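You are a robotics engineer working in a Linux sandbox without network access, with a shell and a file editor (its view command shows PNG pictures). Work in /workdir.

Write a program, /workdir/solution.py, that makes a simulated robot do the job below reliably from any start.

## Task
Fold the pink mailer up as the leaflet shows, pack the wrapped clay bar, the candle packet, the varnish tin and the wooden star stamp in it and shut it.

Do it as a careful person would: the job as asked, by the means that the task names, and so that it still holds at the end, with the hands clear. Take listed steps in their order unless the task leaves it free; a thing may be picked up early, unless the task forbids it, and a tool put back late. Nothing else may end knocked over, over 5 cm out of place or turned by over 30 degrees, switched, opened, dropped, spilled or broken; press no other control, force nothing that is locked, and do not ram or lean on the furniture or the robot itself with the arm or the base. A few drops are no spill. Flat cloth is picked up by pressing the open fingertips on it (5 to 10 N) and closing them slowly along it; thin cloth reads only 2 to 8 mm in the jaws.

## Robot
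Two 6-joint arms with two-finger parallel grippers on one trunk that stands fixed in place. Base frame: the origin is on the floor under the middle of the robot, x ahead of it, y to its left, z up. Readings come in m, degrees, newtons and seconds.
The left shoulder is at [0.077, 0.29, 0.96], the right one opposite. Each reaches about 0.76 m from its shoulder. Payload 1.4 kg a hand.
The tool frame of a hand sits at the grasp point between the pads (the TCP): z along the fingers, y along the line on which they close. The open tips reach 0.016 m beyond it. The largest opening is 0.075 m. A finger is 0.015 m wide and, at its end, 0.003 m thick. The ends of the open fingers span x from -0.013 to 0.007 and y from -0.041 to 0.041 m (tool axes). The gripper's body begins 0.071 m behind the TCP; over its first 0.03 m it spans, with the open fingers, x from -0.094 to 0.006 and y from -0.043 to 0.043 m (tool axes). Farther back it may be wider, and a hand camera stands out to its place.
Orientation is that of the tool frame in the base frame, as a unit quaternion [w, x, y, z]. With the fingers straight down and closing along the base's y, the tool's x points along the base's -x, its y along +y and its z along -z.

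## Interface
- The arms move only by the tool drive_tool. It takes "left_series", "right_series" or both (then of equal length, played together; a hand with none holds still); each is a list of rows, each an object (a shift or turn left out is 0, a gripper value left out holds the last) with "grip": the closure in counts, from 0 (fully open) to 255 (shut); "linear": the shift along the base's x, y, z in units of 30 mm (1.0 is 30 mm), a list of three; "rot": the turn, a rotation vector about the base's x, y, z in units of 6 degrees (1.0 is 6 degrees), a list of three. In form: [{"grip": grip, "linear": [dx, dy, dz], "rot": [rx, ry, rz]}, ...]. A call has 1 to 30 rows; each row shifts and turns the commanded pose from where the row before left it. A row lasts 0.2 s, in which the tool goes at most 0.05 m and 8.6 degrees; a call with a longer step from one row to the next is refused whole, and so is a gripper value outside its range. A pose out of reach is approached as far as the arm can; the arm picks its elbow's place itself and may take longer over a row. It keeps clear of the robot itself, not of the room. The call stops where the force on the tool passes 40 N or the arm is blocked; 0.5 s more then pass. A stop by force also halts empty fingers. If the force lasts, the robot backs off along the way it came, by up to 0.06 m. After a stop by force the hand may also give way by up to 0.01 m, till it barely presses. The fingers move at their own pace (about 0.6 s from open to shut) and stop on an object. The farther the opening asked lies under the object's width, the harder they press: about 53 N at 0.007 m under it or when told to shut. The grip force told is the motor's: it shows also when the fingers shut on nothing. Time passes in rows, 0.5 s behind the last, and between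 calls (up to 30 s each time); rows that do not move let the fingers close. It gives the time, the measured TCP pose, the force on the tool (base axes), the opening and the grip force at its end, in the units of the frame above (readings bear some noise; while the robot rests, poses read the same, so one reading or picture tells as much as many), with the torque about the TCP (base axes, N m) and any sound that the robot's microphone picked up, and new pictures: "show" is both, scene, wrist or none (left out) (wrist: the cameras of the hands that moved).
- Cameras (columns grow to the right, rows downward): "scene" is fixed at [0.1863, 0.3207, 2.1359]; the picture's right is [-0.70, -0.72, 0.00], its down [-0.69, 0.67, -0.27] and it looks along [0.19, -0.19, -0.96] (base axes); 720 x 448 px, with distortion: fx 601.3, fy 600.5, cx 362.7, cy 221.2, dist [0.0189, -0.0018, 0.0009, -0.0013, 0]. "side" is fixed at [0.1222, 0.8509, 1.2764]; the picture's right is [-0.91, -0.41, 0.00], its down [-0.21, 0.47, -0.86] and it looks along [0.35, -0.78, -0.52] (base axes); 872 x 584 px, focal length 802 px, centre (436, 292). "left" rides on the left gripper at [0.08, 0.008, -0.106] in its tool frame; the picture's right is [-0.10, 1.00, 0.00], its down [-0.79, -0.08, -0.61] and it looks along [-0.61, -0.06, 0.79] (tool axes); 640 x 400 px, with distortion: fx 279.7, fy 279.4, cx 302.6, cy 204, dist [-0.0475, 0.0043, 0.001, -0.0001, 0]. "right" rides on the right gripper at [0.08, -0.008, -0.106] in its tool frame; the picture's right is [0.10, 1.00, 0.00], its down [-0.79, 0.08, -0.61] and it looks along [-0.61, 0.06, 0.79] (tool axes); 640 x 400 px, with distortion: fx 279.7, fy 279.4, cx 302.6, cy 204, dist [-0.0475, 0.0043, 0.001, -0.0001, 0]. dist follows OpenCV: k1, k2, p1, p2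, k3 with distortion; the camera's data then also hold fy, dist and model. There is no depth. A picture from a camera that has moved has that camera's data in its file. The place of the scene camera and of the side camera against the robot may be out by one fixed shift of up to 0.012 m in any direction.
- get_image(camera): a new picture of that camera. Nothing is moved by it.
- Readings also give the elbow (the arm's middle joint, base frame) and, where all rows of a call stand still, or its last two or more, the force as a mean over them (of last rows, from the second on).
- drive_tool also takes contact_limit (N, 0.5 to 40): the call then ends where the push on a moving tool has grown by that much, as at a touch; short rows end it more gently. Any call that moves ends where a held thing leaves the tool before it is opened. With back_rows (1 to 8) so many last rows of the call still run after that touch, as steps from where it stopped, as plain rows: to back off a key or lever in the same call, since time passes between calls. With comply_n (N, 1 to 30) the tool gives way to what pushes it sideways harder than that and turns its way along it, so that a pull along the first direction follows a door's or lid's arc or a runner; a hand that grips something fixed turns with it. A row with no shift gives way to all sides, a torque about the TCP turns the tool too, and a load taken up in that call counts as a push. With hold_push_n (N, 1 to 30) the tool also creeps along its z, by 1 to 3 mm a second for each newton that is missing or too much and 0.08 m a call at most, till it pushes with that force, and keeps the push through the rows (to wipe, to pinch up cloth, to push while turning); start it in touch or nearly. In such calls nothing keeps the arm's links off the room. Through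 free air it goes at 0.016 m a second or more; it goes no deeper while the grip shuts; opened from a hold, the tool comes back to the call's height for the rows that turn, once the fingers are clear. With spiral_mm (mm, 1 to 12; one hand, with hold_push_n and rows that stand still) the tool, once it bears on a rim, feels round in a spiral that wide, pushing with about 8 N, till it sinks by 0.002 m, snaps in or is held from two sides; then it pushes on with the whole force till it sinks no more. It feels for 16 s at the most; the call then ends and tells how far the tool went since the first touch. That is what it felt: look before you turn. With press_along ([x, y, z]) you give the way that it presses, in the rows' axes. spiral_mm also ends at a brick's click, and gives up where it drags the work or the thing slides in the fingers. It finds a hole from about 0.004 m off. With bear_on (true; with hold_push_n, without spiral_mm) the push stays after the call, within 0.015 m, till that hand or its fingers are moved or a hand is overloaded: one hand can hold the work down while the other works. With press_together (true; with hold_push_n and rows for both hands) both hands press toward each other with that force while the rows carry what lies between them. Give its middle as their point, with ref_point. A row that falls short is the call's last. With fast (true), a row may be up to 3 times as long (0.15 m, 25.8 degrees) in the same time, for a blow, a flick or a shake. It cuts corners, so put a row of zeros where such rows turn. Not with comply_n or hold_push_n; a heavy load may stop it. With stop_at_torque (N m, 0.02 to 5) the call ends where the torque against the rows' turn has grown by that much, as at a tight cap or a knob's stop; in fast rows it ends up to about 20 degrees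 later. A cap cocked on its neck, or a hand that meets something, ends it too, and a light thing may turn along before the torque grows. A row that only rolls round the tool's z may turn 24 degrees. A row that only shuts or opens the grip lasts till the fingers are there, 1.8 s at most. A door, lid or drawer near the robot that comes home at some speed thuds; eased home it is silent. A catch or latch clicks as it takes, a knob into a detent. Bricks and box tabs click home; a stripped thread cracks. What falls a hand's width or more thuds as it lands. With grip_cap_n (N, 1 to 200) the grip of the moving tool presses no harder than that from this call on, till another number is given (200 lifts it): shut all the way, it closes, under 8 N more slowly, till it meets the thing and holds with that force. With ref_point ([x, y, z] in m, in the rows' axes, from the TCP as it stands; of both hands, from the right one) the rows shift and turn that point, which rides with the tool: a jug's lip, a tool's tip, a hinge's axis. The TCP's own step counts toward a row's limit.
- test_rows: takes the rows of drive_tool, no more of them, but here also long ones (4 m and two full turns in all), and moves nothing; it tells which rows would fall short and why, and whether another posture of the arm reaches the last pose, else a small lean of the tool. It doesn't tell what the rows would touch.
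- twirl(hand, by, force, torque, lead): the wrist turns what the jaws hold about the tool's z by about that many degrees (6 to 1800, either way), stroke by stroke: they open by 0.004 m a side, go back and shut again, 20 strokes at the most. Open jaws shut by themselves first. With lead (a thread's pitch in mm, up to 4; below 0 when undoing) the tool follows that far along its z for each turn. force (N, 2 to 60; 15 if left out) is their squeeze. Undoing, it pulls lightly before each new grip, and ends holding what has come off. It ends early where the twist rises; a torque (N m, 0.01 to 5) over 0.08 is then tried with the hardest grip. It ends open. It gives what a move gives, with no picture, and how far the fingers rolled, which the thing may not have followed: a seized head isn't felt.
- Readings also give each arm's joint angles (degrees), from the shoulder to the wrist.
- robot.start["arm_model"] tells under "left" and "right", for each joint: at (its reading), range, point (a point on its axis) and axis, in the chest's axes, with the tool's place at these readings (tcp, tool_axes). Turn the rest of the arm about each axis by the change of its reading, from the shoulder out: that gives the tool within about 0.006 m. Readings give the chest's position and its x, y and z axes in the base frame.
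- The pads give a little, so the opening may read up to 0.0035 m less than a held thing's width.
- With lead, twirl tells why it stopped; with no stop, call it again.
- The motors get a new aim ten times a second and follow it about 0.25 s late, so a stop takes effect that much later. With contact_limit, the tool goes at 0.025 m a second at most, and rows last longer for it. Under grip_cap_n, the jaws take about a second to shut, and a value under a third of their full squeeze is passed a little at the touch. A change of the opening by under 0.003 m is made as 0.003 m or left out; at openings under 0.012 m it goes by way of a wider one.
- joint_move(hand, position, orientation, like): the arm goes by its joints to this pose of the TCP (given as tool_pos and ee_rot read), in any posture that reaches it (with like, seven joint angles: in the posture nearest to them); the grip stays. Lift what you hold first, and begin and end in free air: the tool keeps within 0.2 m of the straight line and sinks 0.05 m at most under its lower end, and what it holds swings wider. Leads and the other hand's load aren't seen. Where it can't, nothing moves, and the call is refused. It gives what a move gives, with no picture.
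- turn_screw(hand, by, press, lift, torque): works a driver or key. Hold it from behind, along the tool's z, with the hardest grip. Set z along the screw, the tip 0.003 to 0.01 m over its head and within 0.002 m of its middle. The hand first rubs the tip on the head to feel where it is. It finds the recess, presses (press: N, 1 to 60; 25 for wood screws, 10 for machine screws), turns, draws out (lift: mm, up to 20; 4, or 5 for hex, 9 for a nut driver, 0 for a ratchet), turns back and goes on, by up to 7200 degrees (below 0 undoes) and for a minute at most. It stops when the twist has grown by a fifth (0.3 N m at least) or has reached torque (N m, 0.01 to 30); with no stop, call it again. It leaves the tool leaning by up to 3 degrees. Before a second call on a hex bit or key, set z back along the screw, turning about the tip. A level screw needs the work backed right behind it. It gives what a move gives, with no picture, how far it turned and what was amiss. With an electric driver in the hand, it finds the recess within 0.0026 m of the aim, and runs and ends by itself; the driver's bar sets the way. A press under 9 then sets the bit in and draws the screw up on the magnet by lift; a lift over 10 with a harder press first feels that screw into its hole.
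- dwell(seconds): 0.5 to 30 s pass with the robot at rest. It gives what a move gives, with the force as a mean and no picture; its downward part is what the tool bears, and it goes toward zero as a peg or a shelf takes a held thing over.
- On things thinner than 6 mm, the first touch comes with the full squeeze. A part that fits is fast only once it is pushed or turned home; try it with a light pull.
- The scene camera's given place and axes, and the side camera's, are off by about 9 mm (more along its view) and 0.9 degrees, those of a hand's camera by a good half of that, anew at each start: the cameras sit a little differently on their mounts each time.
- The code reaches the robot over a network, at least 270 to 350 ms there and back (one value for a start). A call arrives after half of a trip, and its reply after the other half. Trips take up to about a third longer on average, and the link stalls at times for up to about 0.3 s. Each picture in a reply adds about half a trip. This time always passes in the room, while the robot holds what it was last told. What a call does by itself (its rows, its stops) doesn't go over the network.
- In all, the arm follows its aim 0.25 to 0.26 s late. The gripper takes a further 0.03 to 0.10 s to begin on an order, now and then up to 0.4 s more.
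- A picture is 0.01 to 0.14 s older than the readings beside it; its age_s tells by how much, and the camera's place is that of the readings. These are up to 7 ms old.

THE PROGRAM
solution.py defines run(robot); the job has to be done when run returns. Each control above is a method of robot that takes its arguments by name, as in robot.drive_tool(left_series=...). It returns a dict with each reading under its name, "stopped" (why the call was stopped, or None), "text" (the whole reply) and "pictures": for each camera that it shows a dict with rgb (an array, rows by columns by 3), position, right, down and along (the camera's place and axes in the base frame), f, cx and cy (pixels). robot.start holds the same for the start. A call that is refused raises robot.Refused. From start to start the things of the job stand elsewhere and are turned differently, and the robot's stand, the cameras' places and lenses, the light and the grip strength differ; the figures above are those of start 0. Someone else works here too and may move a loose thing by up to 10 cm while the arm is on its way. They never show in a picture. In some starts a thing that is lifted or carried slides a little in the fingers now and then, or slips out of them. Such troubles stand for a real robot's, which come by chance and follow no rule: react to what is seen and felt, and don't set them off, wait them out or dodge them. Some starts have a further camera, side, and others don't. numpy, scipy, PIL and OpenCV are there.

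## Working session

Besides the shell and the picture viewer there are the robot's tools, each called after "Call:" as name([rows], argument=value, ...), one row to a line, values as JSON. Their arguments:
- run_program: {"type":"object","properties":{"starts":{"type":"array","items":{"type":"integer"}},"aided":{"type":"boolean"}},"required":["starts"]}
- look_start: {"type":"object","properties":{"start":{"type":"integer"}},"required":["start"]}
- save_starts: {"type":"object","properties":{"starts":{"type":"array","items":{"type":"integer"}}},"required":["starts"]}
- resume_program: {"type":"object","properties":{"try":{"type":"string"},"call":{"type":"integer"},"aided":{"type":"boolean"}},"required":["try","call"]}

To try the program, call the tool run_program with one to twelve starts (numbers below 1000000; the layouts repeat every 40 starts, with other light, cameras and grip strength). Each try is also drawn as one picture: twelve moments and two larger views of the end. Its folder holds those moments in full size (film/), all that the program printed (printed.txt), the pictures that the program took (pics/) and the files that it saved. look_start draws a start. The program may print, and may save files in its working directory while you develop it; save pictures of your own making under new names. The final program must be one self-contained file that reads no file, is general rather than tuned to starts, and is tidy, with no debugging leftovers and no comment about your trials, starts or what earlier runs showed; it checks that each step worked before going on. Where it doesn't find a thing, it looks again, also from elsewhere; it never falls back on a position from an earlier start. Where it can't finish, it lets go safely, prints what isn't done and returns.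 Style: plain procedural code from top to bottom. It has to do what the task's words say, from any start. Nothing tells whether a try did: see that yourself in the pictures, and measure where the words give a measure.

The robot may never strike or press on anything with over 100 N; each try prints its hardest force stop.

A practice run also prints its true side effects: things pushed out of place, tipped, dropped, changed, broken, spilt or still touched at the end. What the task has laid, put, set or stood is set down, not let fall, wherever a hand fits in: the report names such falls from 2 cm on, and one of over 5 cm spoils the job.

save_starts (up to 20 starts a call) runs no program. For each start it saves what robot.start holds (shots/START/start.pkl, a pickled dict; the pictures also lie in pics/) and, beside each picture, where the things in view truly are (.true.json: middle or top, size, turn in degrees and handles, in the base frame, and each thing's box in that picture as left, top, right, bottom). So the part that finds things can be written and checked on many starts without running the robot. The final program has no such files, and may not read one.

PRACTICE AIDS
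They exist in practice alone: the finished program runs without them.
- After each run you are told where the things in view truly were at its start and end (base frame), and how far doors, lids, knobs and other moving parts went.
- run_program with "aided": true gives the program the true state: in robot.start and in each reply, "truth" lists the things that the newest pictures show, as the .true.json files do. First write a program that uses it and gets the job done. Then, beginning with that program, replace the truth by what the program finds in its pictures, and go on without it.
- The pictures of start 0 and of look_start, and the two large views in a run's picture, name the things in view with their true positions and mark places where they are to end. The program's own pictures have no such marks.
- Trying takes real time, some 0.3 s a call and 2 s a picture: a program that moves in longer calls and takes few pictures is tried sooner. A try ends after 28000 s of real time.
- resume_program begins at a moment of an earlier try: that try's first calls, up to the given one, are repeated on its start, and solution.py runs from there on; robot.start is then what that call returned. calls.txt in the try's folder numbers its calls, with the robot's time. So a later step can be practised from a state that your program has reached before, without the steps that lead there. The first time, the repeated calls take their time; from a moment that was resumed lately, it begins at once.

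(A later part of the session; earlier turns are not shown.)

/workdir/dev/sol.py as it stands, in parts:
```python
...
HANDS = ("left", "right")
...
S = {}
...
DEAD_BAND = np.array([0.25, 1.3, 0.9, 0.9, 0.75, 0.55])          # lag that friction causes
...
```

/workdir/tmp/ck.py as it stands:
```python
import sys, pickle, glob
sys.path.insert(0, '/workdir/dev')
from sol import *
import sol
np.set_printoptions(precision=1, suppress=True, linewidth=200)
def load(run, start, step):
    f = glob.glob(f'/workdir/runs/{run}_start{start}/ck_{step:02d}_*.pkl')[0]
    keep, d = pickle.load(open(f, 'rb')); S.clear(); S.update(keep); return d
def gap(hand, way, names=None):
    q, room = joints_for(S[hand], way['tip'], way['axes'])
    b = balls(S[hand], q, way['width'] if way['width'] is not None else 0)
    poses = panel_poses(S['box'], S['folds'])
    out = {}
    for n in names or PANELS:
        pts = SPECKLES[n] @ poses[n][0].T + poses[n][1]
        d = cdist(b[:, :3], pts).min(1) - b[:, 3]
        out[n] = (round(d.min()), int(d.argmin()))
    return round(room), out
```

```bash
cd /workdir; cat src/d_fold.py
```

```text
# ---------------------------------------------------------------- handling the card

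CORNER = np.array([6.0, 0.0, 0.0])      # the corner of the shut fingertips that leads when they are pitched


def work_with(hand):
    """The steps are written for the left hand; for the right one the mailer's frame is mirrored."""
    S["mirror"] = SIDE[hand]
    return hand, other(hand)


def at(x, y, z):
    return placed(S["box"], [S["mirror"] * x, y, z])


def along(x, y, z):
    return about_z(S["box"][2]) @ np.array([S["mirror"] * x, y, z], float)


def facing(heading, pitch=0.0, roll=0.0):
    return attitude(S["box"][2] + 90 + S["mirror"] * (heading - 90), pitch, S["mirror"] * roll)


def leaning(outward, lean, pitch, away=(1, 0, 0)):
    """Jaws across a crease, the heels pointing away along it, the hand leaning outward from it."""
    lengthwise = np.cross(outward, UP)
    return turn(-lean * lengthwise) @ attitude(bearing(np.sign(lengthwise @ away) * lengthwise), pitch)


def touch(point, axes, push=(0, 0, 0), part=CORNER, width=0.0, **manner):
    """A waypoint that brings a given part of the fingertips to a point."""
    return to(np.asarray(point, float) - axes @ part, axes, width, push, **manner)


def fold(name):
    return S["folds"].get(name, 0.0)


def crease_torque(angle, length):
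    """N mm that it takes to bend a fresh crease of this length so far."""
    return length / 186 * min(8 * angle, 70 + 2.2 * angle)


def ray(outward, angle):
    """The direction of a flap that has been raised by an angle, and the way that its end then moves."""
    c, s = np.cos(np.radians(angle)), np.sin(np.radians(angle))
    return c * outward + s * UP, c * UP - s * outward


def pinch(hand, what, way=None):
    drive(hand, way or to(width=0), rest=4)
    rep('pinch ' + what, hand)
    insist(0.9 < opening(hand) < 9, "the jaws have missed the " + what)


def let_go(hand):
    tip = tip_meant(hand)[0]
    drive(hand, [to(tip, push=-3 * UP), to(tip + 8 * UP), to(tip + 80 * UP)], step=20)


# ---------------------------------------------------------------- bringing the blank to where both hands can work

def short_of_leaflet(box):
    """This pose of the mailer, or one so much nearer that it keeps clear of the leaflet."""
    points = (mailer_points(box, S["folds"]) - placed(S["leaflet"], [0, 0, 0])) @ about_z(S["leaflet"][2])
    room = (0.45 * points[:, 2] - points[:, 0])[np.abs(points[:, 1]) < 225].min(initial=500)
    return box + [min(0, room - 16), 0, 0]


def change_to(goal, start=None):
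    start = S["box"] if start is None else start
    return np.r_[goal[:2] - start[:2], wrap(goal[2] - start[2])]


def poses_between(start, change, count):
    return [start] + [short_of_leaflet(start + k * change) for k in np.linspace(0, 1, count)[1:]]


def station(room=165):
    """Where most of the work is done, with the lid away from the robot and at least so much room to the leaflet."""
    x, y, angle = S["leaflet"]
    return np.array([min(max(425, S["edge"] + 85), x + y * np.tan(np.radians(angle)) - room), 0.0, -90.0])


def plan_room():
    """Choose where the long walls are raised, with the lid toward the nearer hand, and chart the room that the work needs."""
    S["first"] = "left" if abs(wrap(S["box"][2])) < 90 else "right"
    S["sideways"] = short_of_leaflet(np.array([max(440, S["edge"] + 105), -65.0 * SIDE[S["first"]], 90.0 - 90 * SIDE[S["first"]]]))
    # Where the leaflet leaves little room, the hands take the blank further out and work more upright.
    S["cramped"] = np.clip((420 - S["sideways"][0]) / 85, 0, 1)
    S["beyond"] = 52 * S["cramped"]
    swept = poses_between(S["box"], change_to(S["sideways"]), 9) + poses_between(S["sideways"], change_to(station(190), S["sideways"]), 9)
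    needed = np.any([footprint(box, 25) for box in swept], 0).astype(np.uint8)
    cv2.rectangle(needed, *cells(placed(station(190), [(-300, -170, 0), (300, 160, 0)])).tolist(), 1, -1)
    S["out of the way"] = cv2.distanceTransform(1 - needed, cv2.DIST_L2, 5) * GRID


PRESS_SPOTS = np.array([(side * x, y, CARD) for side in (1, -1) for x, y in (
    (195, 30), (195, -30), (170, 0), (125, 35), (125, -35), (118, 85), (118, -85), (110, 180), (60, 200), (50, 250),
    (0, 250), (60, 140), (60, -90), (30, -90), (70, 0))])


def at_ease(hand, path):
    """The most upright attitude in which the arm reaches all along a path near the table."""
    way = max(path - S[hand]["point"][0], key=lambda v: np.linalg.norm(v[:2]))
    return attitude(bearing(way), max(8.0, (np.linalg.norm(way[:2]) - 410) / 4.5))


def pressing_pair(poses):
    """Two spots far apart on the blank that the hands can press on all along its way, as their paths; or None."""
    paths = np.array([placed(box, PRESS_SPOTS) for box in poses]).swapaxes(0, 1)
    usable = {}
    for hand in HANDS:
        around = (cKDTree(S["fixtures"]), np.zeros((1, 4)))
        usable[hand] = [path for path in paths if path[:, 0].min() > S["edge"] + 25 and at_ease(hand, path)[2, 2] < -0.72
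                        and all(is_free(hand, touch(point + 2 * UP, at_ease(hand, path)), around) for point in path[::3])]
    pair = max(product(*usable.values()), key=lambda ab: (ab[0] - ab[1])[:, 1].min(), default=None)
    return pair if pair and (pair[0] - pair[1])[:, 1].min() > 110 else None


def slide_blank(goal):
    """Press on the blank with both hands and carry it toward a pose, by one stroke."""
    change = change_to(goal)
    change /= np.ceil(max(abs(change[2]) / 65, 0.01))
    for share in ([1, 1, 1], [0.5, 0.5, 0.5], [0.5, 0.5, 0], [0.25, 0.25, 0.25]):
        poses = poses_between(S["box"], change * share, 7)
        pair = pressing_pair(poses)
        if pair:
            break
    insist(pair, "the hands cannot both reach the blank")
    ways = {}
    for hand, path in zip(HANDS, pair):
        axes = at_ease(hand, path)
        drag = [2.6 * unit(b - a + 1e-6) - 7 * UP for a, b in zip(path, path[1:])]
        ways[hand] = ([touch(path[0] + 60 * UP, axes, free=True), touch(path[0] + 8 * UP, axes), touch(path[0], axes, -UP, step=2.5),
                       touch(path[0], axes, -7 * UP), touch(path[0], axes, drag[0])]
                      + [touch(p, axes, f) for p, f in zip(path[1:], drag)]
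                      + [touch(path[-1], axes, -4 * UP), touch(path[-1] + 6 * UP, axes), touch(path[-1] + 70 * UP, axes)])
    if clearances(S["left"], joints_for(S["left"], ways["left"][0]["tip"], ways["left"][0]["axes"])[0], 0, surroundings("left"))[1] < 20:
        stand_aside("right")
    move(**ways, step=14)
    S["box"] = S["box"] + 0.85 * (poses[-1] - S["box"])


# ---------------------------------------------------------------- the front and back walls

def hold_down(hand, spot, axes):
    drive(hand, [touch(spot + 80 * UP, axes, free=True), touch(spot + 8 * UP, axes), touch(spot, axes, -UP, step=2.5),
                 touch(spot, axes, -18 * UP)], step=20)


def scoop(hand, edge, outward, width=50.0):
    """Get a finger under the cut edge of a long flat flap; gives the means to place that finger, or None.

    One corner of the pad lifts the edge by friction. The finger then rocks about that corner till its
    other corner hangs below the card, leans back and slips in."""
    lengthwise = np.cross(outward, UP)
    side = np.sign(lengthwise[0])

    def finger(point, pitch, lean, push=(0, 0, 0), skew=0.0, **manner):
        axes = turn(-lean * lengthwise) @ attitude(bearing(side * lengthwise) - side * skew, pitch)
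        return touch(point, axes, push, np.array([-7.0, side * width / 2, 0.0]), width, **manner)
    start, press = edge + 8 * outward, -4 * outward
    drive(hand, [finger(start + 40 * UP, -2, 10, skew=16, free=True), finger(start + 8 * UP, -2, 10, skew=16),
                 finger(start, -2, 10, -UP, 16, step=2), finger(edge - outward, -2, 10, press - UP, 16, step=1.5),
                 finger(edge - outward, -2, 10, press - 7 * UP, 16)])
    edge = edge + (np.clip(astray(hand) @ outward, -5, 5) - 1) * outward
    rep('seat', hand)
    top = edge + 24 * UP - 1.5 * outward
    drive(hand, [finger(edge + UP, -2, 10, press, 16, step=0.7), finger(top, -2, 7, press, 16, step=5),
                 finger(top, 32, 7, press, 16), finger(top + UP, 32, 22, press)], swing=4)
    rep('top', hand, pic='scene')
    if astray(hand) @ outward < -10:
        drive(hand, finger(top + 25 * outward + 20 * UP, 32, 22))
        return None
    drive(hand, [finger(top + 2 * UP, 32, 45, press / 2), finger(top - 12 * outward + 12 * UP, 32, 50, press / 4, step=5)], swing=5)
    return finger


def astride(hinge, outward, angle, reach, pitch, width, **manner):
    """A waypoint for the jaws on either side of a flap that stands at an angle."""
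    return to(hinge + reach * ray(outward, angle)[0], leaning(outward, 90 - angle, pitch), width, **manner)


def by_lid(wall, lid, torque=0.0, press=0.0, width=0.0, depth=66.0, **manner):
    """A waypoint for the jaws on tuck and lid, which then bend the back wall like a rod.

    wall and lid are their angles to the table, torque is what the wall's crease takes."""
    out = along(0, 1, 0)
    (radial, onward), rod = ray(out, wall), (162 - depth) * ray(out, lid)[0]
    own = np.sign(lid - wall) * crease_torque(abs(lid - wall), 164)
    force = (torque - own) / 59 * onward - press * radial
    return to(at(S["beyond"], 56.5, 1.5) + 59 * radial + rod, leaning(out, 90 - lid, 28), width,
              np.r_[force, np.cross(force, rod) + own * np.cross(out, UP)], **manner)


def front_pitch():
    return 35 - 5 * S["cramped"]


def by_front(hand, angle, torque=0.0, press=0.0, width=0.0, lift=0.0, aside=False, **manner):
    """A waypoint for the jaws on the front wall: to bend it, or aside toward the hand's own end of it to hold the box.

    There the hand is steeper while its camera has to clear a loose side flap."""
    flap = fold(hand + " wall")
    way, pitch = (S["beyond"], front_pitch()) if not aside else (50, 19) if flap < 25 else (58, 22) if flap < 70 else (50, 36)
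    out, hinge = along(0, -1, 0), placed(S["box"], [-SIDE[hand] * way, -56.5, 1.5 + lift])
    return to(hinge + 14 * ray(out, angle)[0], leaning(out, 90 - angle, pitch, hinge - S[hand]["point"][0]), width,
              np.r_[-press * UP, torque * np.cross(out, UP)], **manner)


def take_lid(hand):
    """Get the jaws round the end of the lid, off the table or where it already stands up."""
    out, wall, lid = along(0, 1, 0), fold("back"), fold("back") + fold("lid")
    if 59 * ray(out, wall)[0][2] + 162 * ray(out, lid)[0][2] > 28:
        end = by_lid(wall, lid, depth=0)["tip"]
        drive(hand, [astride(end, out, max(lid, 36), 50, 28, 70, free=True), astride(end, out, max(lid, 36), -25, 28, 70)], step=15)
        wall, lid = max(wall, 28), max(lid, 42)
    else:
        middle = 1.4 * S["beyond"] - 30
        finger = next(filter(None, (scoop(hand, at(middle + x, 277.4, -0.5), out) for x in (0, 12, -12))), None)
        insist(finger, "the finger does not get under the lid")
        drive(hand, [finger(at(middle, 56.5, 1.5) + 200 * ray(out, a)[0], 32, 52, 0.7 * ray(out, a)[1]) for a in (15, 25)], step=15)
        wall, lid = 28, 42
    drive(hand, [by_lid(wall, lid, 60, width=50, depth=30), by_lid(wall, lid, 60, width=50)], step=15)
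    pinch(hand, "lid", by_lid(wall + 2, lid, 120))


def raise_front(hand, helper):
    """With its back wall set, the blank tilts on the lid; the helper takes the front wall and bends it well past square."""
    back, out = at(S["beyond"], 56.5, 1.5), along(0, 1, 0)
    drive(helper, astride(back, -out, 24, 215, front_pitch(), 60, free=True))
    drive(hand, by_lid(22, 22, -30, 1), swing=5, rest=1)
    rep('tilt', hand, pic='scene')
    drive(helper, astride(back, -out, 24, 127, front_pitch(), 60), step=20)
    pinch(helper, "front wall")
    move(**{hand: [by_lid(30, 23), by_lid(37, 22, 0, 1), by_lid(39, 19, 0, 1)],
            helper: [by_front(helper, 45, 120, lift=28), by_front(helper, 60, 190, lift=5), by_front(helper, 70, 220, 4, step=3)]}, step=15)


def raise_long_walls():
    """The creases spring back, so each wall is bent far beyond square."""
    hand, helper = work_with(S["first"])
    if fold("front") > 72 and fold("back") > 66:
        return
    if fold("front") < 25:
        hold_down(helper, at(20, -25, CARD), facing(0, 15, 25))
        take_lid(hand)
        drive(hand, [by_lid(a, a - 5, crease_torque(a, 186), 3) for a in (50, 75, 100)], swing=5, rest=1)
        rep('back', hand, helper, pic='scene')
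        drive(hand, [by_lid(75, 75, 150, 3), by_lid(55, 55, 0, 1)], swing=5)
        let_go(helper)
        S["folds"].update(back=55.0, lid=0.0)
        raise_front(hand, helper)
    else:
        hold_by_front(helper, fold("front"), False)
        shift_box(S["sideways"], helper)
        take_lid(hand)
        drive(hand, by_lid(39, 19, 0, 1), swing=5)
    drive(helper, [by_front(helper, a, crease_torque(a, 186) + 35 * max(0, a - 132), np.interp(a, [110, 143], [7, 11]))
                   for a in (110, 135, 143)], swing=5, rest=2)
    rep('front', hand, helper, pic='scene')
    drive(helper, [by_front(helper, 110, 150, 7), by_front(helper, 80, 0, 8)], swing=5)
    drive(hand, [by_lid(*stage) for stage in ((65, 55, 120, 3), (90, 68, 240, 6), (112, 76, 300, 8), (130, 80, 330, 9), (146, 82, 720, 10))],
          step=10, swing=5, rest=2)
    rep('back', hand, helper, pic='scene')
    drive(hand, [by_lid(138, 84, 330, 5), by_lid(125, 84, 200, 4), by_lid(105, 86, 100, 3), by_lid(88, 88, 0, 1)], step=10, swing=5)
    move(**{hand: to(width=40), helper: to(width=40)}, rest=2)
    move(**{hand: by_lid(86, 76, width=40, depth=-25), helper: by_front(helper, 80, width=40, lift=80)})
    S["holder"] = None
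    S["folds"].update(front=78.0, back=70.0, lid=-26.0, tuck=0.0)
    stand_aside(hand)
    inspect(helper, "back", "lid", "front")
    insist(min(fold("front"), fold("back")) > 60, "the front and back walls do not stand")
    S["folds"].update(back=67.0, lid=-27.0)


# ---------------------------------------------------------------- holding and shifting the box

def take_hold(hand):
    """Note how the box lies in a hand that has gripped it."""
    tip, axes = tip_now(hand)
    S["hold"] = (hand, axes.T @ (placed(S["box"], [0, 0, 0]) - tip), axes.T @ about_z(S["box"][2])[:, 0])


def follow_hold():
    hand, middle, right = S["hold"]
    tip, axes = tip_now(hand)
    S["box"] = np.r_[(tip + axes @ middle)[:2], bearing(axes @ right)]


def square_to(hand, outward, middle):
    """A panel lies flat between the jaws: correct the box's turn, and its place so that the panel's middle fits."""
    tip, axes = tip_now(hand)
    normal = axes[:, 1] * np.sign(axes[:, 1] @ outward)
    level = unit(normal * [1, 1, 0])
    shift = normal @ (tip - middle) / (normal @ level)
    S["box"] = S["box"] + np.r_[shift * level[:2], wrap(bearing(level) - bearing(outward))]


def release(lean=0.0, aside=0.0):
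    """Take the holding hand off the front wall; as it rises, it leans away and goes to its own side by so much."""
    hand, S["holder"] = S["holder"], None
    if hand:
        tip, axes = tip_meant(hand)
        drive(hand, to(tip), rest=1)
        drive(hand, to(width=38), rest=2)
        right = about_z(S["box"][2])[:, 0]
        drive(hand, [to(tip + 14 * UP, turn(lean * right) @ axes), to(tip + 100 * UP - aside * SIDE[hand] * right)])


def hold_by_front(hand, angle, aside=True):
    if S["holder"] != hand:
        if S["holder"]:
            stand_aside(hand)
        release()
        if not is_free(hand, by_front(hand, angle, width=56, lift=10, aside=aside), surroundings(hand), -50):
            stand_aside(other(hand))
        drive(hand, by_front(hand, angle - 4, width=56, lift=110, aside=aside, free=True))
        check_unmoved()
        drive(hand, by_front(hand, angle - 2, width=56, lift=10, aside=aside))
        pinch(hand, "front wall", by_front(hand, angle, lift=10, aside=aside))
        square_to(hand, along(0, -1, 0), at(0, -56.5, 1.5))
        S["holder"] = hand
    drive(hand, by_front(hand, angle, 0, 12, lift=10, aside=aside), rest=1)
    take_hold(hand)
    S["folds"]["front"] = angle


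def shift_box(goal, holder):
    """Slide the box to a pose by the hand that holds it."""
    change, push = change_to(goal), S[holder]["push"]
    if np.abs(change / [8, 8, 3]).max() > 1:
        drive(holder, to(), rest=1)
        take_hold(holder)
        tip, axes = tip_meant(holder)
        held = (tip - at(0, 0, 0)) @ about_z(S["box"][2])
        drive(holder, [to(placed(box, held), about_z(box[2] - S["box"][2]) @ axes) for box in poses_between(S["box"], change, 7)[1:]],
              step=15, swing=5, rest=2)
        follow_hold()
        drive(holder, to(push=push), rest=1)


def hold_at_station(holder, angle, room=165):
    """Take the box by its front wall and bring it to its station; a quarter turn takes one hand after the other."""
    change = change_to(station(room))
    if abs(change[2]) > 55:
        nearer = "left" if change[2] > 0 else "right"
        hold_by_front(nearer, angle)
        shift_box(S["box"] + change * (0.55 + 0.2 * S["cramped"]), nearer)
        release()
    if abs(change[2]) > 20:
        stand_aside(other(holder))
    hold_by_front(holder, angle)
    shift_box(station(room), holder)


# ---------------------------------------------------------------- the ears and side walls

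def fold_ear(hand, end):
    """Push the left ear of the front (-1) or back (1) wall round, till it springs back to square."""
    out = along(-1, 0, 0)

    def tip(angle, force=0.0, off=6.0, reach=37.0):
        upward, inward = ray(along(0, end, 0), np.interp(angle, [70, 150], [64, 54]) if end > 0 else 80)
        hinge = at(-90, 56.5 * end, 1.5) + 25 * upward
        c, s = np.cos(np.radians(angle)), np.sin(np.radians(angle))
        radial, onward = c * out + s * inward, c * inward - s * out
        axes = leaning(out, np.interp(angle, [0, 150], [38, 28]), np.interp(angle, [0, 150], [20 - 16 * S["cramped"] * (end < 0), 18 + 18 * end]))
        return to(hinge + reach * radial - off * onward, axes, 0, force * onward)
    start = tip(0, off=36, reach=42)
    drive(hand, [to(start["tip"] + 50 * out + 90 * UP, start["axes"], 0, free=True), to(start["tip"] + 30 * out + 15 * UP), start])
    drive(hand, [tip(a, crease_torque(a, 55) / 38) for a in (0, 20, 40, 60, 80, 100, 120, 135, 148, 158)], step=8, rest=1)
    rep('ear', hand, pic='scene')
    drive(hand, [tip(130, 1.3), tip(112, 0.7), tip(90), tip(80, off=18)], step=12)
    drive(hand, to(tip_meant(hand)[0] + 90 * UP + 30 * out))


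def nudge_back_wall(hand):
    """Push the back wall upright again, near its left corner."""
    axes = leaning(along(-1, 0, 0), 66, 22)
    drive(hand, [to(at(-190, 96, 100), axes, 0, free=True), to(at(-130, 96, 45)), to(at(-76, 96, 28)),
                 to(at(-76, 65, 30), push=along(0, -4, 0), step=6)], rest=1)
    rep('nudge', hand, pic='scene')
    drive(hand, [to(at(-76, 90, 30), step=5), to(at(-130, 96, 45)), to(at(-190, 96, 100))])
    S["folds"]["back"] = 67.0


def beside(way, height, push=(0, 0), **manner):
    """A waypoint for the shut fingers, so far outside the foot of the left wall and so high."""
    out = along(-1, 0, 0)
    return to(at(-93.3 - way, 0, height), leaning(out, np.interp(way, [105, 150], [60, 48]), 20), 0, push[1] * UP - push[0] * out, **manner)


def raise_side(hand, holder):
    """The holder tilts the box, so that a finger gets under the left flap and can push it upright."""
    crease, pivot = np.cross(along(-1, 0, 0), UP), at(93.3, 0, 0)
    (grip, level), push, tilt = tip_meant(holder), S[holder]["push"], turn(9 * crease)
    drive(hand, beside(170, 70, free=True))
    move(**{hand: beside(160, 16), holder: to(pivot + tilt @ (grip - pivot), tilt @ level, push=-2 * UP)}, step=15, swing=3, rest=1)
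    drive(hand, beside(105, 18), step=12)
    move(**{hand: [beside(92, 50), beside(84, 58, (0.5, 1))], holder: [to(grip, level, push=-2 * UP), to(grip, push=push)]}, step=8)
    drive(hand, [beside(62, 76, (1, 1)), beside(35, 88, (1.5, 0.5)), beside(0, 92, (2, 0))], step=12, rest=1)
    rep('raised', hand, holder, pic='scene')
    drive(hand, [beside(45, 80), beside(90, 55), beside(135, 60), beside(150, 165)], step=20)
    follow_hold()


def ears_of(side):
    return [side + " front ear", side + " back ear"]


def fold_ears(side):
    """Turn in both ears of a side, while its flap still lies flat."""
    hand, holder = work_with(side)
    hold_at_station(holder, 80, 190)
    inspect(hand)
    before, folded = S["box"], dict(zip(ears_of(side), (92.0, 78.0)))
    for end, ear in zip((-1, 1), folded):
        fold_ear(hand, end)
        S["folds"][ear] = folded[ear]
    S["folds"]["back"] = 54.0
    inspect(hand, *folded)
    insist(np.linalg.norm(change_to(before)[:2]) < 11, "the mailer has slid away from the finger")
    insist(min(map(fold, folded)) > 48, "the " + side + " ears have not stayed")
    S["folds"].update(folded)


def bend_side(side):
    """Give a side's flap a first bend, so that it clears the ears later."""
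    hand, holder = work_with(side)
    wall = side + " wall"
    if S["holder"] != holder:
        hold_at_station(holder, 80, 190)
        inspect(hand)
    if fold(wall) < 25:
        nudge_back_wall(hand)
        raise_side(hand, holder)
        S["folds"][wall] = 42.0
        inspect(hand, wall)
    insist(fold(wall) > 25, "the " + side + " flap has not stayed up")


def grip_lightly(hand, force):
    """Grip hard, and ease the grip to one in which the card can slide; where it does not ease, grip anew."""
    for again in range(3):
        if again:
            drive(hand, to(width=opening(hand) + 6), rest=3, grip_cap_n=200)
        drive(hand, to(width=0), rest=4, grip_cap_n=200)
        drive(hand, to(), rest=6, grip_cap_n=force - again)
        rep(f'light g{squeeze(hand)}', hand)
        if squeeze(hand) < force + 8 or opening(hand) < 1.2:
            return


def clamp_ears(hand):
    """Take both ears of a side in one light pinch and draw them down to the floor.

    The back ear goes along, and with it the back wall comes upright; the pads slide on the front ear."""
    axes, height = leaning(along(-1, 0, 0), 0, 46), max(17, 9.4 + 0.92 * (87 - fold("back"))) + S["draw"]
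    way = np.interp(fold("back"), [58, 67], [20, 16])
    drive(hand, [to(at(-90, way, 155), axes, 40, free=True), to(at(-92, way, 46), step=20)], rest=1)
    drive(hand, to(at(-92, way, height + 6.5)), step=5, rest=2, grip_cap_n=200)
    drive(hand, to(at(-91, way, height) - astray(hand) * [0.5, 0.5, 1]), step=3, rest=2)
    drive(hand, to(width=14), rest=2)
    grip_lightly(hand, 11)
    insist(1.8 < opening(hand) < 7, "the jaws have missed the ears")
    for push in (5, 8, 12, 16, 20, 24):
        drive(hand, to(at(-90, 7, 4), push=-push * UP, step=3), rest=1)
        if tip_now(hand)[0][2] < TABLE + 10.5 - 0.17 * push:
            drive(hand, to(push=-push * UP), rest=3, grip_cap_n=200)
            drive(hand, to(push=-12 * UP), rest=1)
            rep(f'firm {push} g{squeeze(hand)}', hand, pic='scene')
            return
    raise Setback("the ears do not come level")


def astride_side(outer, inner, push=(0, 0), **manner):
    """A waypoint for both fingertips, each given by its way inward from the left wall's foot and its height."""
    out, span, middle = along(-1, 0, 0), np.subtract(inner, outer), np.add(inner, outer) / 2
    return to(at(middle[0] - 93.3, 0, middle[1]), leaning(out, bearing(span), 20), np.linalg.norm(span),
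              push[1] * UP - push[0] * out, **manner)


def roll_over(hand):
    """Raise the left wall and roll its inner half over the ears."""
    drive(hand, [beside(150, 165, free=True), beside(150, 25), beside(85, 25)], step=20)
    for stage in ([((-90, 22), (-70, 65), (0.5, 1))],
                  [((-60, 20), (-32, 80), (1, 0.5)), ((-28, 28), (4, 94), (1.5, 0))],
                  [((-12, 30), (26, 94), (2, -1)), ((-2, 32), (42, 87), (2, -2))],
                  [((-2, 40), (47, 76), (1.5, -3)), ((-2, 44), (47, 63), (1, -3))],
                  [((-2, 44), (47, 52), (0, -3)), ((-2, 38), (45, 38), (0, -3))]):
        drive(hand, [astride_side(*jaws) for jaws in stage], step=5, swing=4, rest=2)
    rep('over', hand, pic='scene')


def squeeze_home(hand):
    """Squeeze the inner wall home, and draw its tabs down into their slots with a light grip; tells whether they clicked."""
    drive(hand, astride_side((-2, 25), (39, 25), (0, -1.5)), step=5)
    S["heard"] = []
    for down in (3, 6, 9):
        drive(hand, [astride_side((-2, z), (way, z), (0, -down)) for way, z in ((31, 21), (22, 18))], step=5, rest=2)
        rep('roll', hand, pic='scene')
        drive(hand, astride_side((3, 18), (3.01, 18), (0, -down)), rest=4)
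        rep('shut', hand, pic='scene')
        if opening(hand) < 11:
            break
    insist(5 < opening(hand) < 11, "the inner wall does not come home")
    grip_lightly(hand, 9)
    slide = [astride_side((3, z), (3.01, z), (0, -force)) for z, force in ((15, 6), (13, 10), (11, 15), (9, 20), (9, 20), (14, 0))]
    drive(hand, slide, step=2, rest=2)
    rep(f'slide g{squeeze(hand)}', hand, pic='scene')
    drive(hand, astride_side((-10, 14), (17, 14)), rest=2, grip_cap_n=200)
    return bool(S["heard"])


def seat_side(hand):
    drive(hand, [astride_side((-10, 95), (17, 95)), to(at(-89, 0, 90), facing(0, 0, 28), 0), to(at(-89, 0, 70)),
                 to(at(-89, 0, 63), step=2), to(at(-89, 0, 61), push=-20 * UP)], rest=2)
    rep('seat', hand, pic='scene')
    let_go(hand)


def straddle_side(hand):
    """Come down with the jaws on either side of the left wall, which stands rolled."""
    drive(hand, to(at(-90, 0, 95), leaning(along(-1, 0, 0), 0, 20), 36, free=True))
    check_unmoved()
    drive(hand, to(at(-90, 0, 35)))


def hold_by_side(holder):
    work_with(holder)
    straddle_side(holder)
    drive(holder, to(width=0), rest=3)
    insist(5 < opening(holder) < 12, "the jaws have missed the side wall")
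    square_to(holder, along(-1, 0, 0), at(-90, 0, 1.5))
    drive(holder, to(push=-12 * UP), rest=1)


def hold_by_ears(holder):
    """Hold the front and back walls upright, by the ears on the holder's side."""
    hold_at_station(other(holder), 88)
    inspect(holder)
    work_with(holder)
    clamp_ears(holder)
    release(aside=45)
    S["folds"].update(front=88.0, back=86.0)


def lock_side(side):
    """Roll a side wall home. It closes only over ears that lie level, so the other hand sees to that from the far side."""
    hand, holder = side, other(side)
    parts = side_parts(side)
    locked = dict.fromkeys([*parts, *ears_of(side), "front", "back"], 90.0)
    rolled, second = fold(parts[0]) > 75 and fold(parts[2]) > 60, fold(holder + " inner") > 60
    if second:
        hold_by_side(holder)
    else:
        hold_by_ears(holder)
    if second or rolled:
        inspect(hand)
    else:
        inspect(hand, "back", "lid", seek=False)
        rep(f'back {fold("back"):.1f}')
        if abs(fold("back") - 85.5) > 3.2:
            S["draw"] += np.clip(0.7 * (85.5 - fold("back")), -3, 3)
            raise Setback("the back wall is not held upright")
    work_with(hand)
    S["folds"].update({part: fold(part) for part in parts})
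    if rolled:
        straddle_side(hand)
    else:
        roll_over(hand)
    if not squeeze_home(hand):
        squeeze_home(hand)
    S["folds"].update(locked)
    seat_side(hand)
    stand_aside(hand)
    tip = tip_meant(holder)[0]
    drive(holder, to(tip), rest=1)
    drive(holder, to(width=30), rest=2)
    drive(holder, to(tip + 145 * UP))
    stand_aside(holder)
    inspect(hand, *parts)
    insist(min(map(fold, parts)) > 60, "the " + side + " wall has sprung open")
    S["folds"].update(locked)
```

```bash
cd /workdir; export OMP_NUM_THREADS=1 OPENBLAS_NUM_THREADS=1; cp -r src src_ctx18; cat > tmp/d3.py <<'E'
import sys; sys.path.insert(0,'/workdir/tmp')
from ck import *
import glob, re
out = {}; allres=[]
for d in sorted(glob.glob('/workdir/runs/09[89]_start*') + glob.glob('/workdir/runs/10[01]_start*')):
    run, st = d.split('/')[-1].split('_start'); st = int(st)
    f = sorted(glob.glob(d + '/ck_*.pkl'))
    if not f: continue
    keep, _ = pickle.load(open(f[-1], 'rb'))
    big = []
    for h in HANDS:
        for drag, lag in keep[h]['lags']:
            r = lag - drag * DEAD_BAND; allres.append(r)
            if np.abs(r).max() > 2.2: big.append((h[0], r.round(1).tolist()))
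    n = len(re.findall('Setback', open(d + '/out.txt').read()))
    out.setdefault(st % 40, []).append(f"{st}:{n} ({keep['left']['cal'][3]:.1f},{keep['right']['cal'][3]:.1f}) {big if big else ''}")
for k in sorted(out): print(k, *out[k])
a = np.abs(np.array(allres)).max(1); print(len(a), np.percentile(a, [50, 75, 90, 95, 99]))
E
python3 tmp/d3.py | cut -c1-260
```

```text
0 240:0 (-1.8,-0.2) 
1 241:1 (-4.2,1.8) 
2 242:6 (-2.3,-1.4)  242:0 (-2.2,-1.3) 
3 203:2 (4.5,-1.6)  203:0 (4.3,-1.5)  243:0 (4.5,-1.5) 
4 204:0 (-2.6,2.6)  244:2 (-2.6,2.8) 
5 245:0 (-3.2,-0.8) 
6 246:0 (-1.9,-1.0) 
7 247:0 (-4.0,2.3) [('l', [0.1, -1.7, 2.6, -0.5, -0.2, 0.5]), ('r', [-0.5, 1.0, -2.6, 1.9, 0.1, -0.4]), ('r', [-0.3, 1.3, -3.1, 1.5, 0.3, 0.0])]
8 248:1 (0.3,-1.1) 
9 209:3 (0.1,-6.3) [('l', [0.6, -1.5, 2.4, 0.2, -0.4, 0.3])] 209:5 (0.1,-6.5) [('r', [0.3, -0.7, 2.2, 0.4, -1.0, 1.8]), ('r', [0.4, -2.4, 4.5, -3.6, -0.7, 2.5]), ('r', [0.7, -2.5, 4.8, -3.4, -1.1, 1.8]), ('r', [0.7, -0.3, 0.7, 0.1, -0.9, 2.2]), ('r', [1.5, -0.
10 250:1 (2.0,-3.6) 
11 251:0 (2.7,-1.3) 
12 212:2 (3.1,-0.1) [('l', [-0.4, -1.7, 2.8, -0.8, 0.2, 0.1])] 252:0 (2.9,-0.0) 
13 213:2 (-3.2,2.8) [('l', [-0.1, -0.2, 2.3, -0.9, 0.2, 0.3]), ('l', [-0.5, -0.7, 2.4, -0.5, -0.2, -0.2])]
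14 214:2 (1.0,-1.5) 
15 215:2 (3.1,-4.5) [('r', [-0.4, 0.8, -2.3, 2.0, -0.5, -0.1])]
16 216:0 (-2.5,-0.7) 
17 217:0 (2.8,-0.8) 
18 218:1 (2.4,1.7) 
19 219:0 (-0.0,0.1) 
20 220:3 (2.5,5.0) 
21 221:0 (0.4,-1.4) 
22 222:1 (3.8,-4.0) 
23 223:0 (-1.3,1.3) 
24 224:1 (-0.4,1.5) 
25 225:1 (-1.6,-1.8) 
26 226:0 (0.5,3.4) [('l', [-0.4, 1.0, -2.4, 0.7, -0.4, -0.3]), ('l', [-0.1, 1.3, -2.8, 1.1, -0.3, -0.3]), ('l', [-0.4, 1.2, -2.7, 2.3, -0.3, -0.3])]
27 227:1 (0.5,5.7) 
28 228:0 (-3.2,-0.7) [('l', [-0.1, -1.1, 2.2, -1.5, -0.0, 0.0])]
29 229:1 (1.9,0.2) 
30 230:7 (-2.5,-0.1)  230:0 (-2.5,0.0) 
31 231:1 (-0.1,-0.2) 
32 232:0 (5.0,-1.6) 
33 233:2 (1.0,-2.7) 
34 234:1 (1.5,1.5) 
35 235:0 (-0.0,-1.3) 
36 236:0 (-3.3,0.0) 
37 237:1 (0.3,0.6) 
38 238:3 (-4.8,2.4) [('l', [-0.3, 1.1, -2.2, 0.9, -0.1, 0.0])]
39 239:1 (0.6,1.0) 
2954 [0.6 0.8 1.1 1.3 2.1]
```

```bash
cd /workdir; grep -n "^   !\|^##\|Setback" runs/101_start209/out.txt | cut -c1-200 | head -40; export OMP_NUM_THREADS=1 OPENBLAS_NUM_THREADS=1; cat > tmp/d4.py <<'E'
import sys; sys.path.insert(0,'/workdir/tmp')
from ck import *
n0=0
for k in range(1,19):
    load('101',209,k)
    L=S['right']['lags']
    for drag,lag in L[n0:]: print(k, (lag-drag*DEAD_BAND).round(1))
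    n0=len(L)
E
python3 tmp/d4.py | tail -32
```

```text
1:## 0 get_ready
5:## 1 clear_away clay bar
13:## 2 clear_away candle packet
15:## 3 clear_away varnish tin
23:## 4 clear_away star stamp
28:   ! 119 drive_tool stopped in row 8 (right hand): the force on the tool passed its limit at 42 N (the readings are from after the stop); the commanded pose is now the measured one
32:## 5 lay_blank
37:## 6 raise_long_walls
48:## 7 fold_ears right
58:## 8 bend_side right
63:## 9 fold_ears left
71:## 10 bend_side left
76:## 11 lock_side right
86:   ! 380 drive_tool heard: click, click
91:## 12 lock_side left
98:   ! 421 drive_tool heard: click, click
103:## 13 pack clay bar
114:## 14 pack candle packet
125:## 15 pack varnish tin
136:## 16 pack star stamp
147:## 17 check_contents
149:## 18 fold_lid_flaps
155:   ! 555 drive_tool stopped in row 6 (right hand): the arm was blocked; the commanded pose is now the measured one
156:Setback: a move was cut short: stopped in row 6 (right hand): the arm was blocked; the commanded pose is now the measured one
164:   ! 584 drive_tool stopped in row 14 (right hand): the arm was blocked; the commanded pose is now the measured one
165:Setback: a move was cut short: stopped in row 14 (right hand): the arm was blocked; the commanded pose is now the measured one
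173:   ! 618 drive_tool stopped in row 14 (right hand): the arm was blocked; the commanded pose is now the measured one
174:Setback: a move was cut short: stopped in row 14 (right hand): the arm was blocked; the commanded pose is now the measured one
182:   ! 651 drive_tool stopped in row 14 (right hand): the arm was blocked; the commanded pose is now the measured one
183:Setback: a move was cut short: stopped in row 14 (right hand): the arm was blocked; the commanded pose is now the measured one
191:   ! 683 drive_tool stopped in row 14 (right hand): the arm was blocked; the commanded pose is now the measured one
192:Setback: a move was cut short: stopped in row 14 (right hand): the arm was blocked; the commanded pose is now the measured one
1 [-0.  -0.3 -0.6  0.6 -0.1  0.1]
1 [ 0.  -0.1 -0.3 -0.3 -0.2 -0.1]
1 [-0.   0.3 -0.6  0.3 -0.1  0. ]
1 [-0.2 -0.2 -0.5  0.  -0.2 -0.3]
1 [-0.1  0.3 -0.2  0.1 -0.1 -0.2]
1 [-0.  -0.3 -0.3 -0.2 -0.2  0.1]
1 [-0.1 -0.6  0.5 -0.4 -0.  -0.2]
1 [-0.1 -0.3 -0.2 -0.5 -0.2  0.1]
4 [ 0.2 -0.3 -0.1 -0.3  0.   0.4]
5 [ 0.  -0.6  1.6 -0.9  0.1  1.1]
6 [ 0.3 -0.7  2.2  0.4 -1.   1.8]
6 [ 0.6 -0.8  1.7 -0.4 -0.6  1.9]
6 [ 0.4 -2.4  4.5 -3.6 -0.7  2.5]
6 [ 0.7 -2.5  4.8 -3.4 -1.1  1.8]
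6 [ 0.4 -0.2  1.8 -1.4 -1.1  1.4]
6 [ 0.7 -0.3  0.7  0.1 -0.9  2.2]
6 [ 0.6  0.3  0.9 -0.2 -0.4  1.2]
6 [ 1.5 -0.2  0.9 -0.4  0.5  2.3]
6 [ 1.4 -0.1  0.7  0.3  0.9  2.8]
7 [ 0.8 -0.8  1.8 -1.  -0.4  2. ]
8 [ 0.5 -0.9  1.2  0.6 -1.1  2.2]
8 [ 1.  -1.1  2.1 -0.7 -0.7  2.1]
9 [ 1.1 -0.6  1.1 -0.5 -1.   2.4]
12 [ 0.8 -0.3  1.3 -0.7 -1.3  2.1]
12 [ 0.3 -1.2  2.4 -0.1 -0.9  1.9]
16 [ 0.6 -0.1  0.3  1.3 -1.2  2.3]
16 [-0.  -1.3  2.3 -0.2 -1.5  1.4]
17 [ 0.5 -0.2  0.7  0.5 -1.1  2. ]
17 [ 0.7 -1.4  2.1 -0.3 -0.2  1.7]
```

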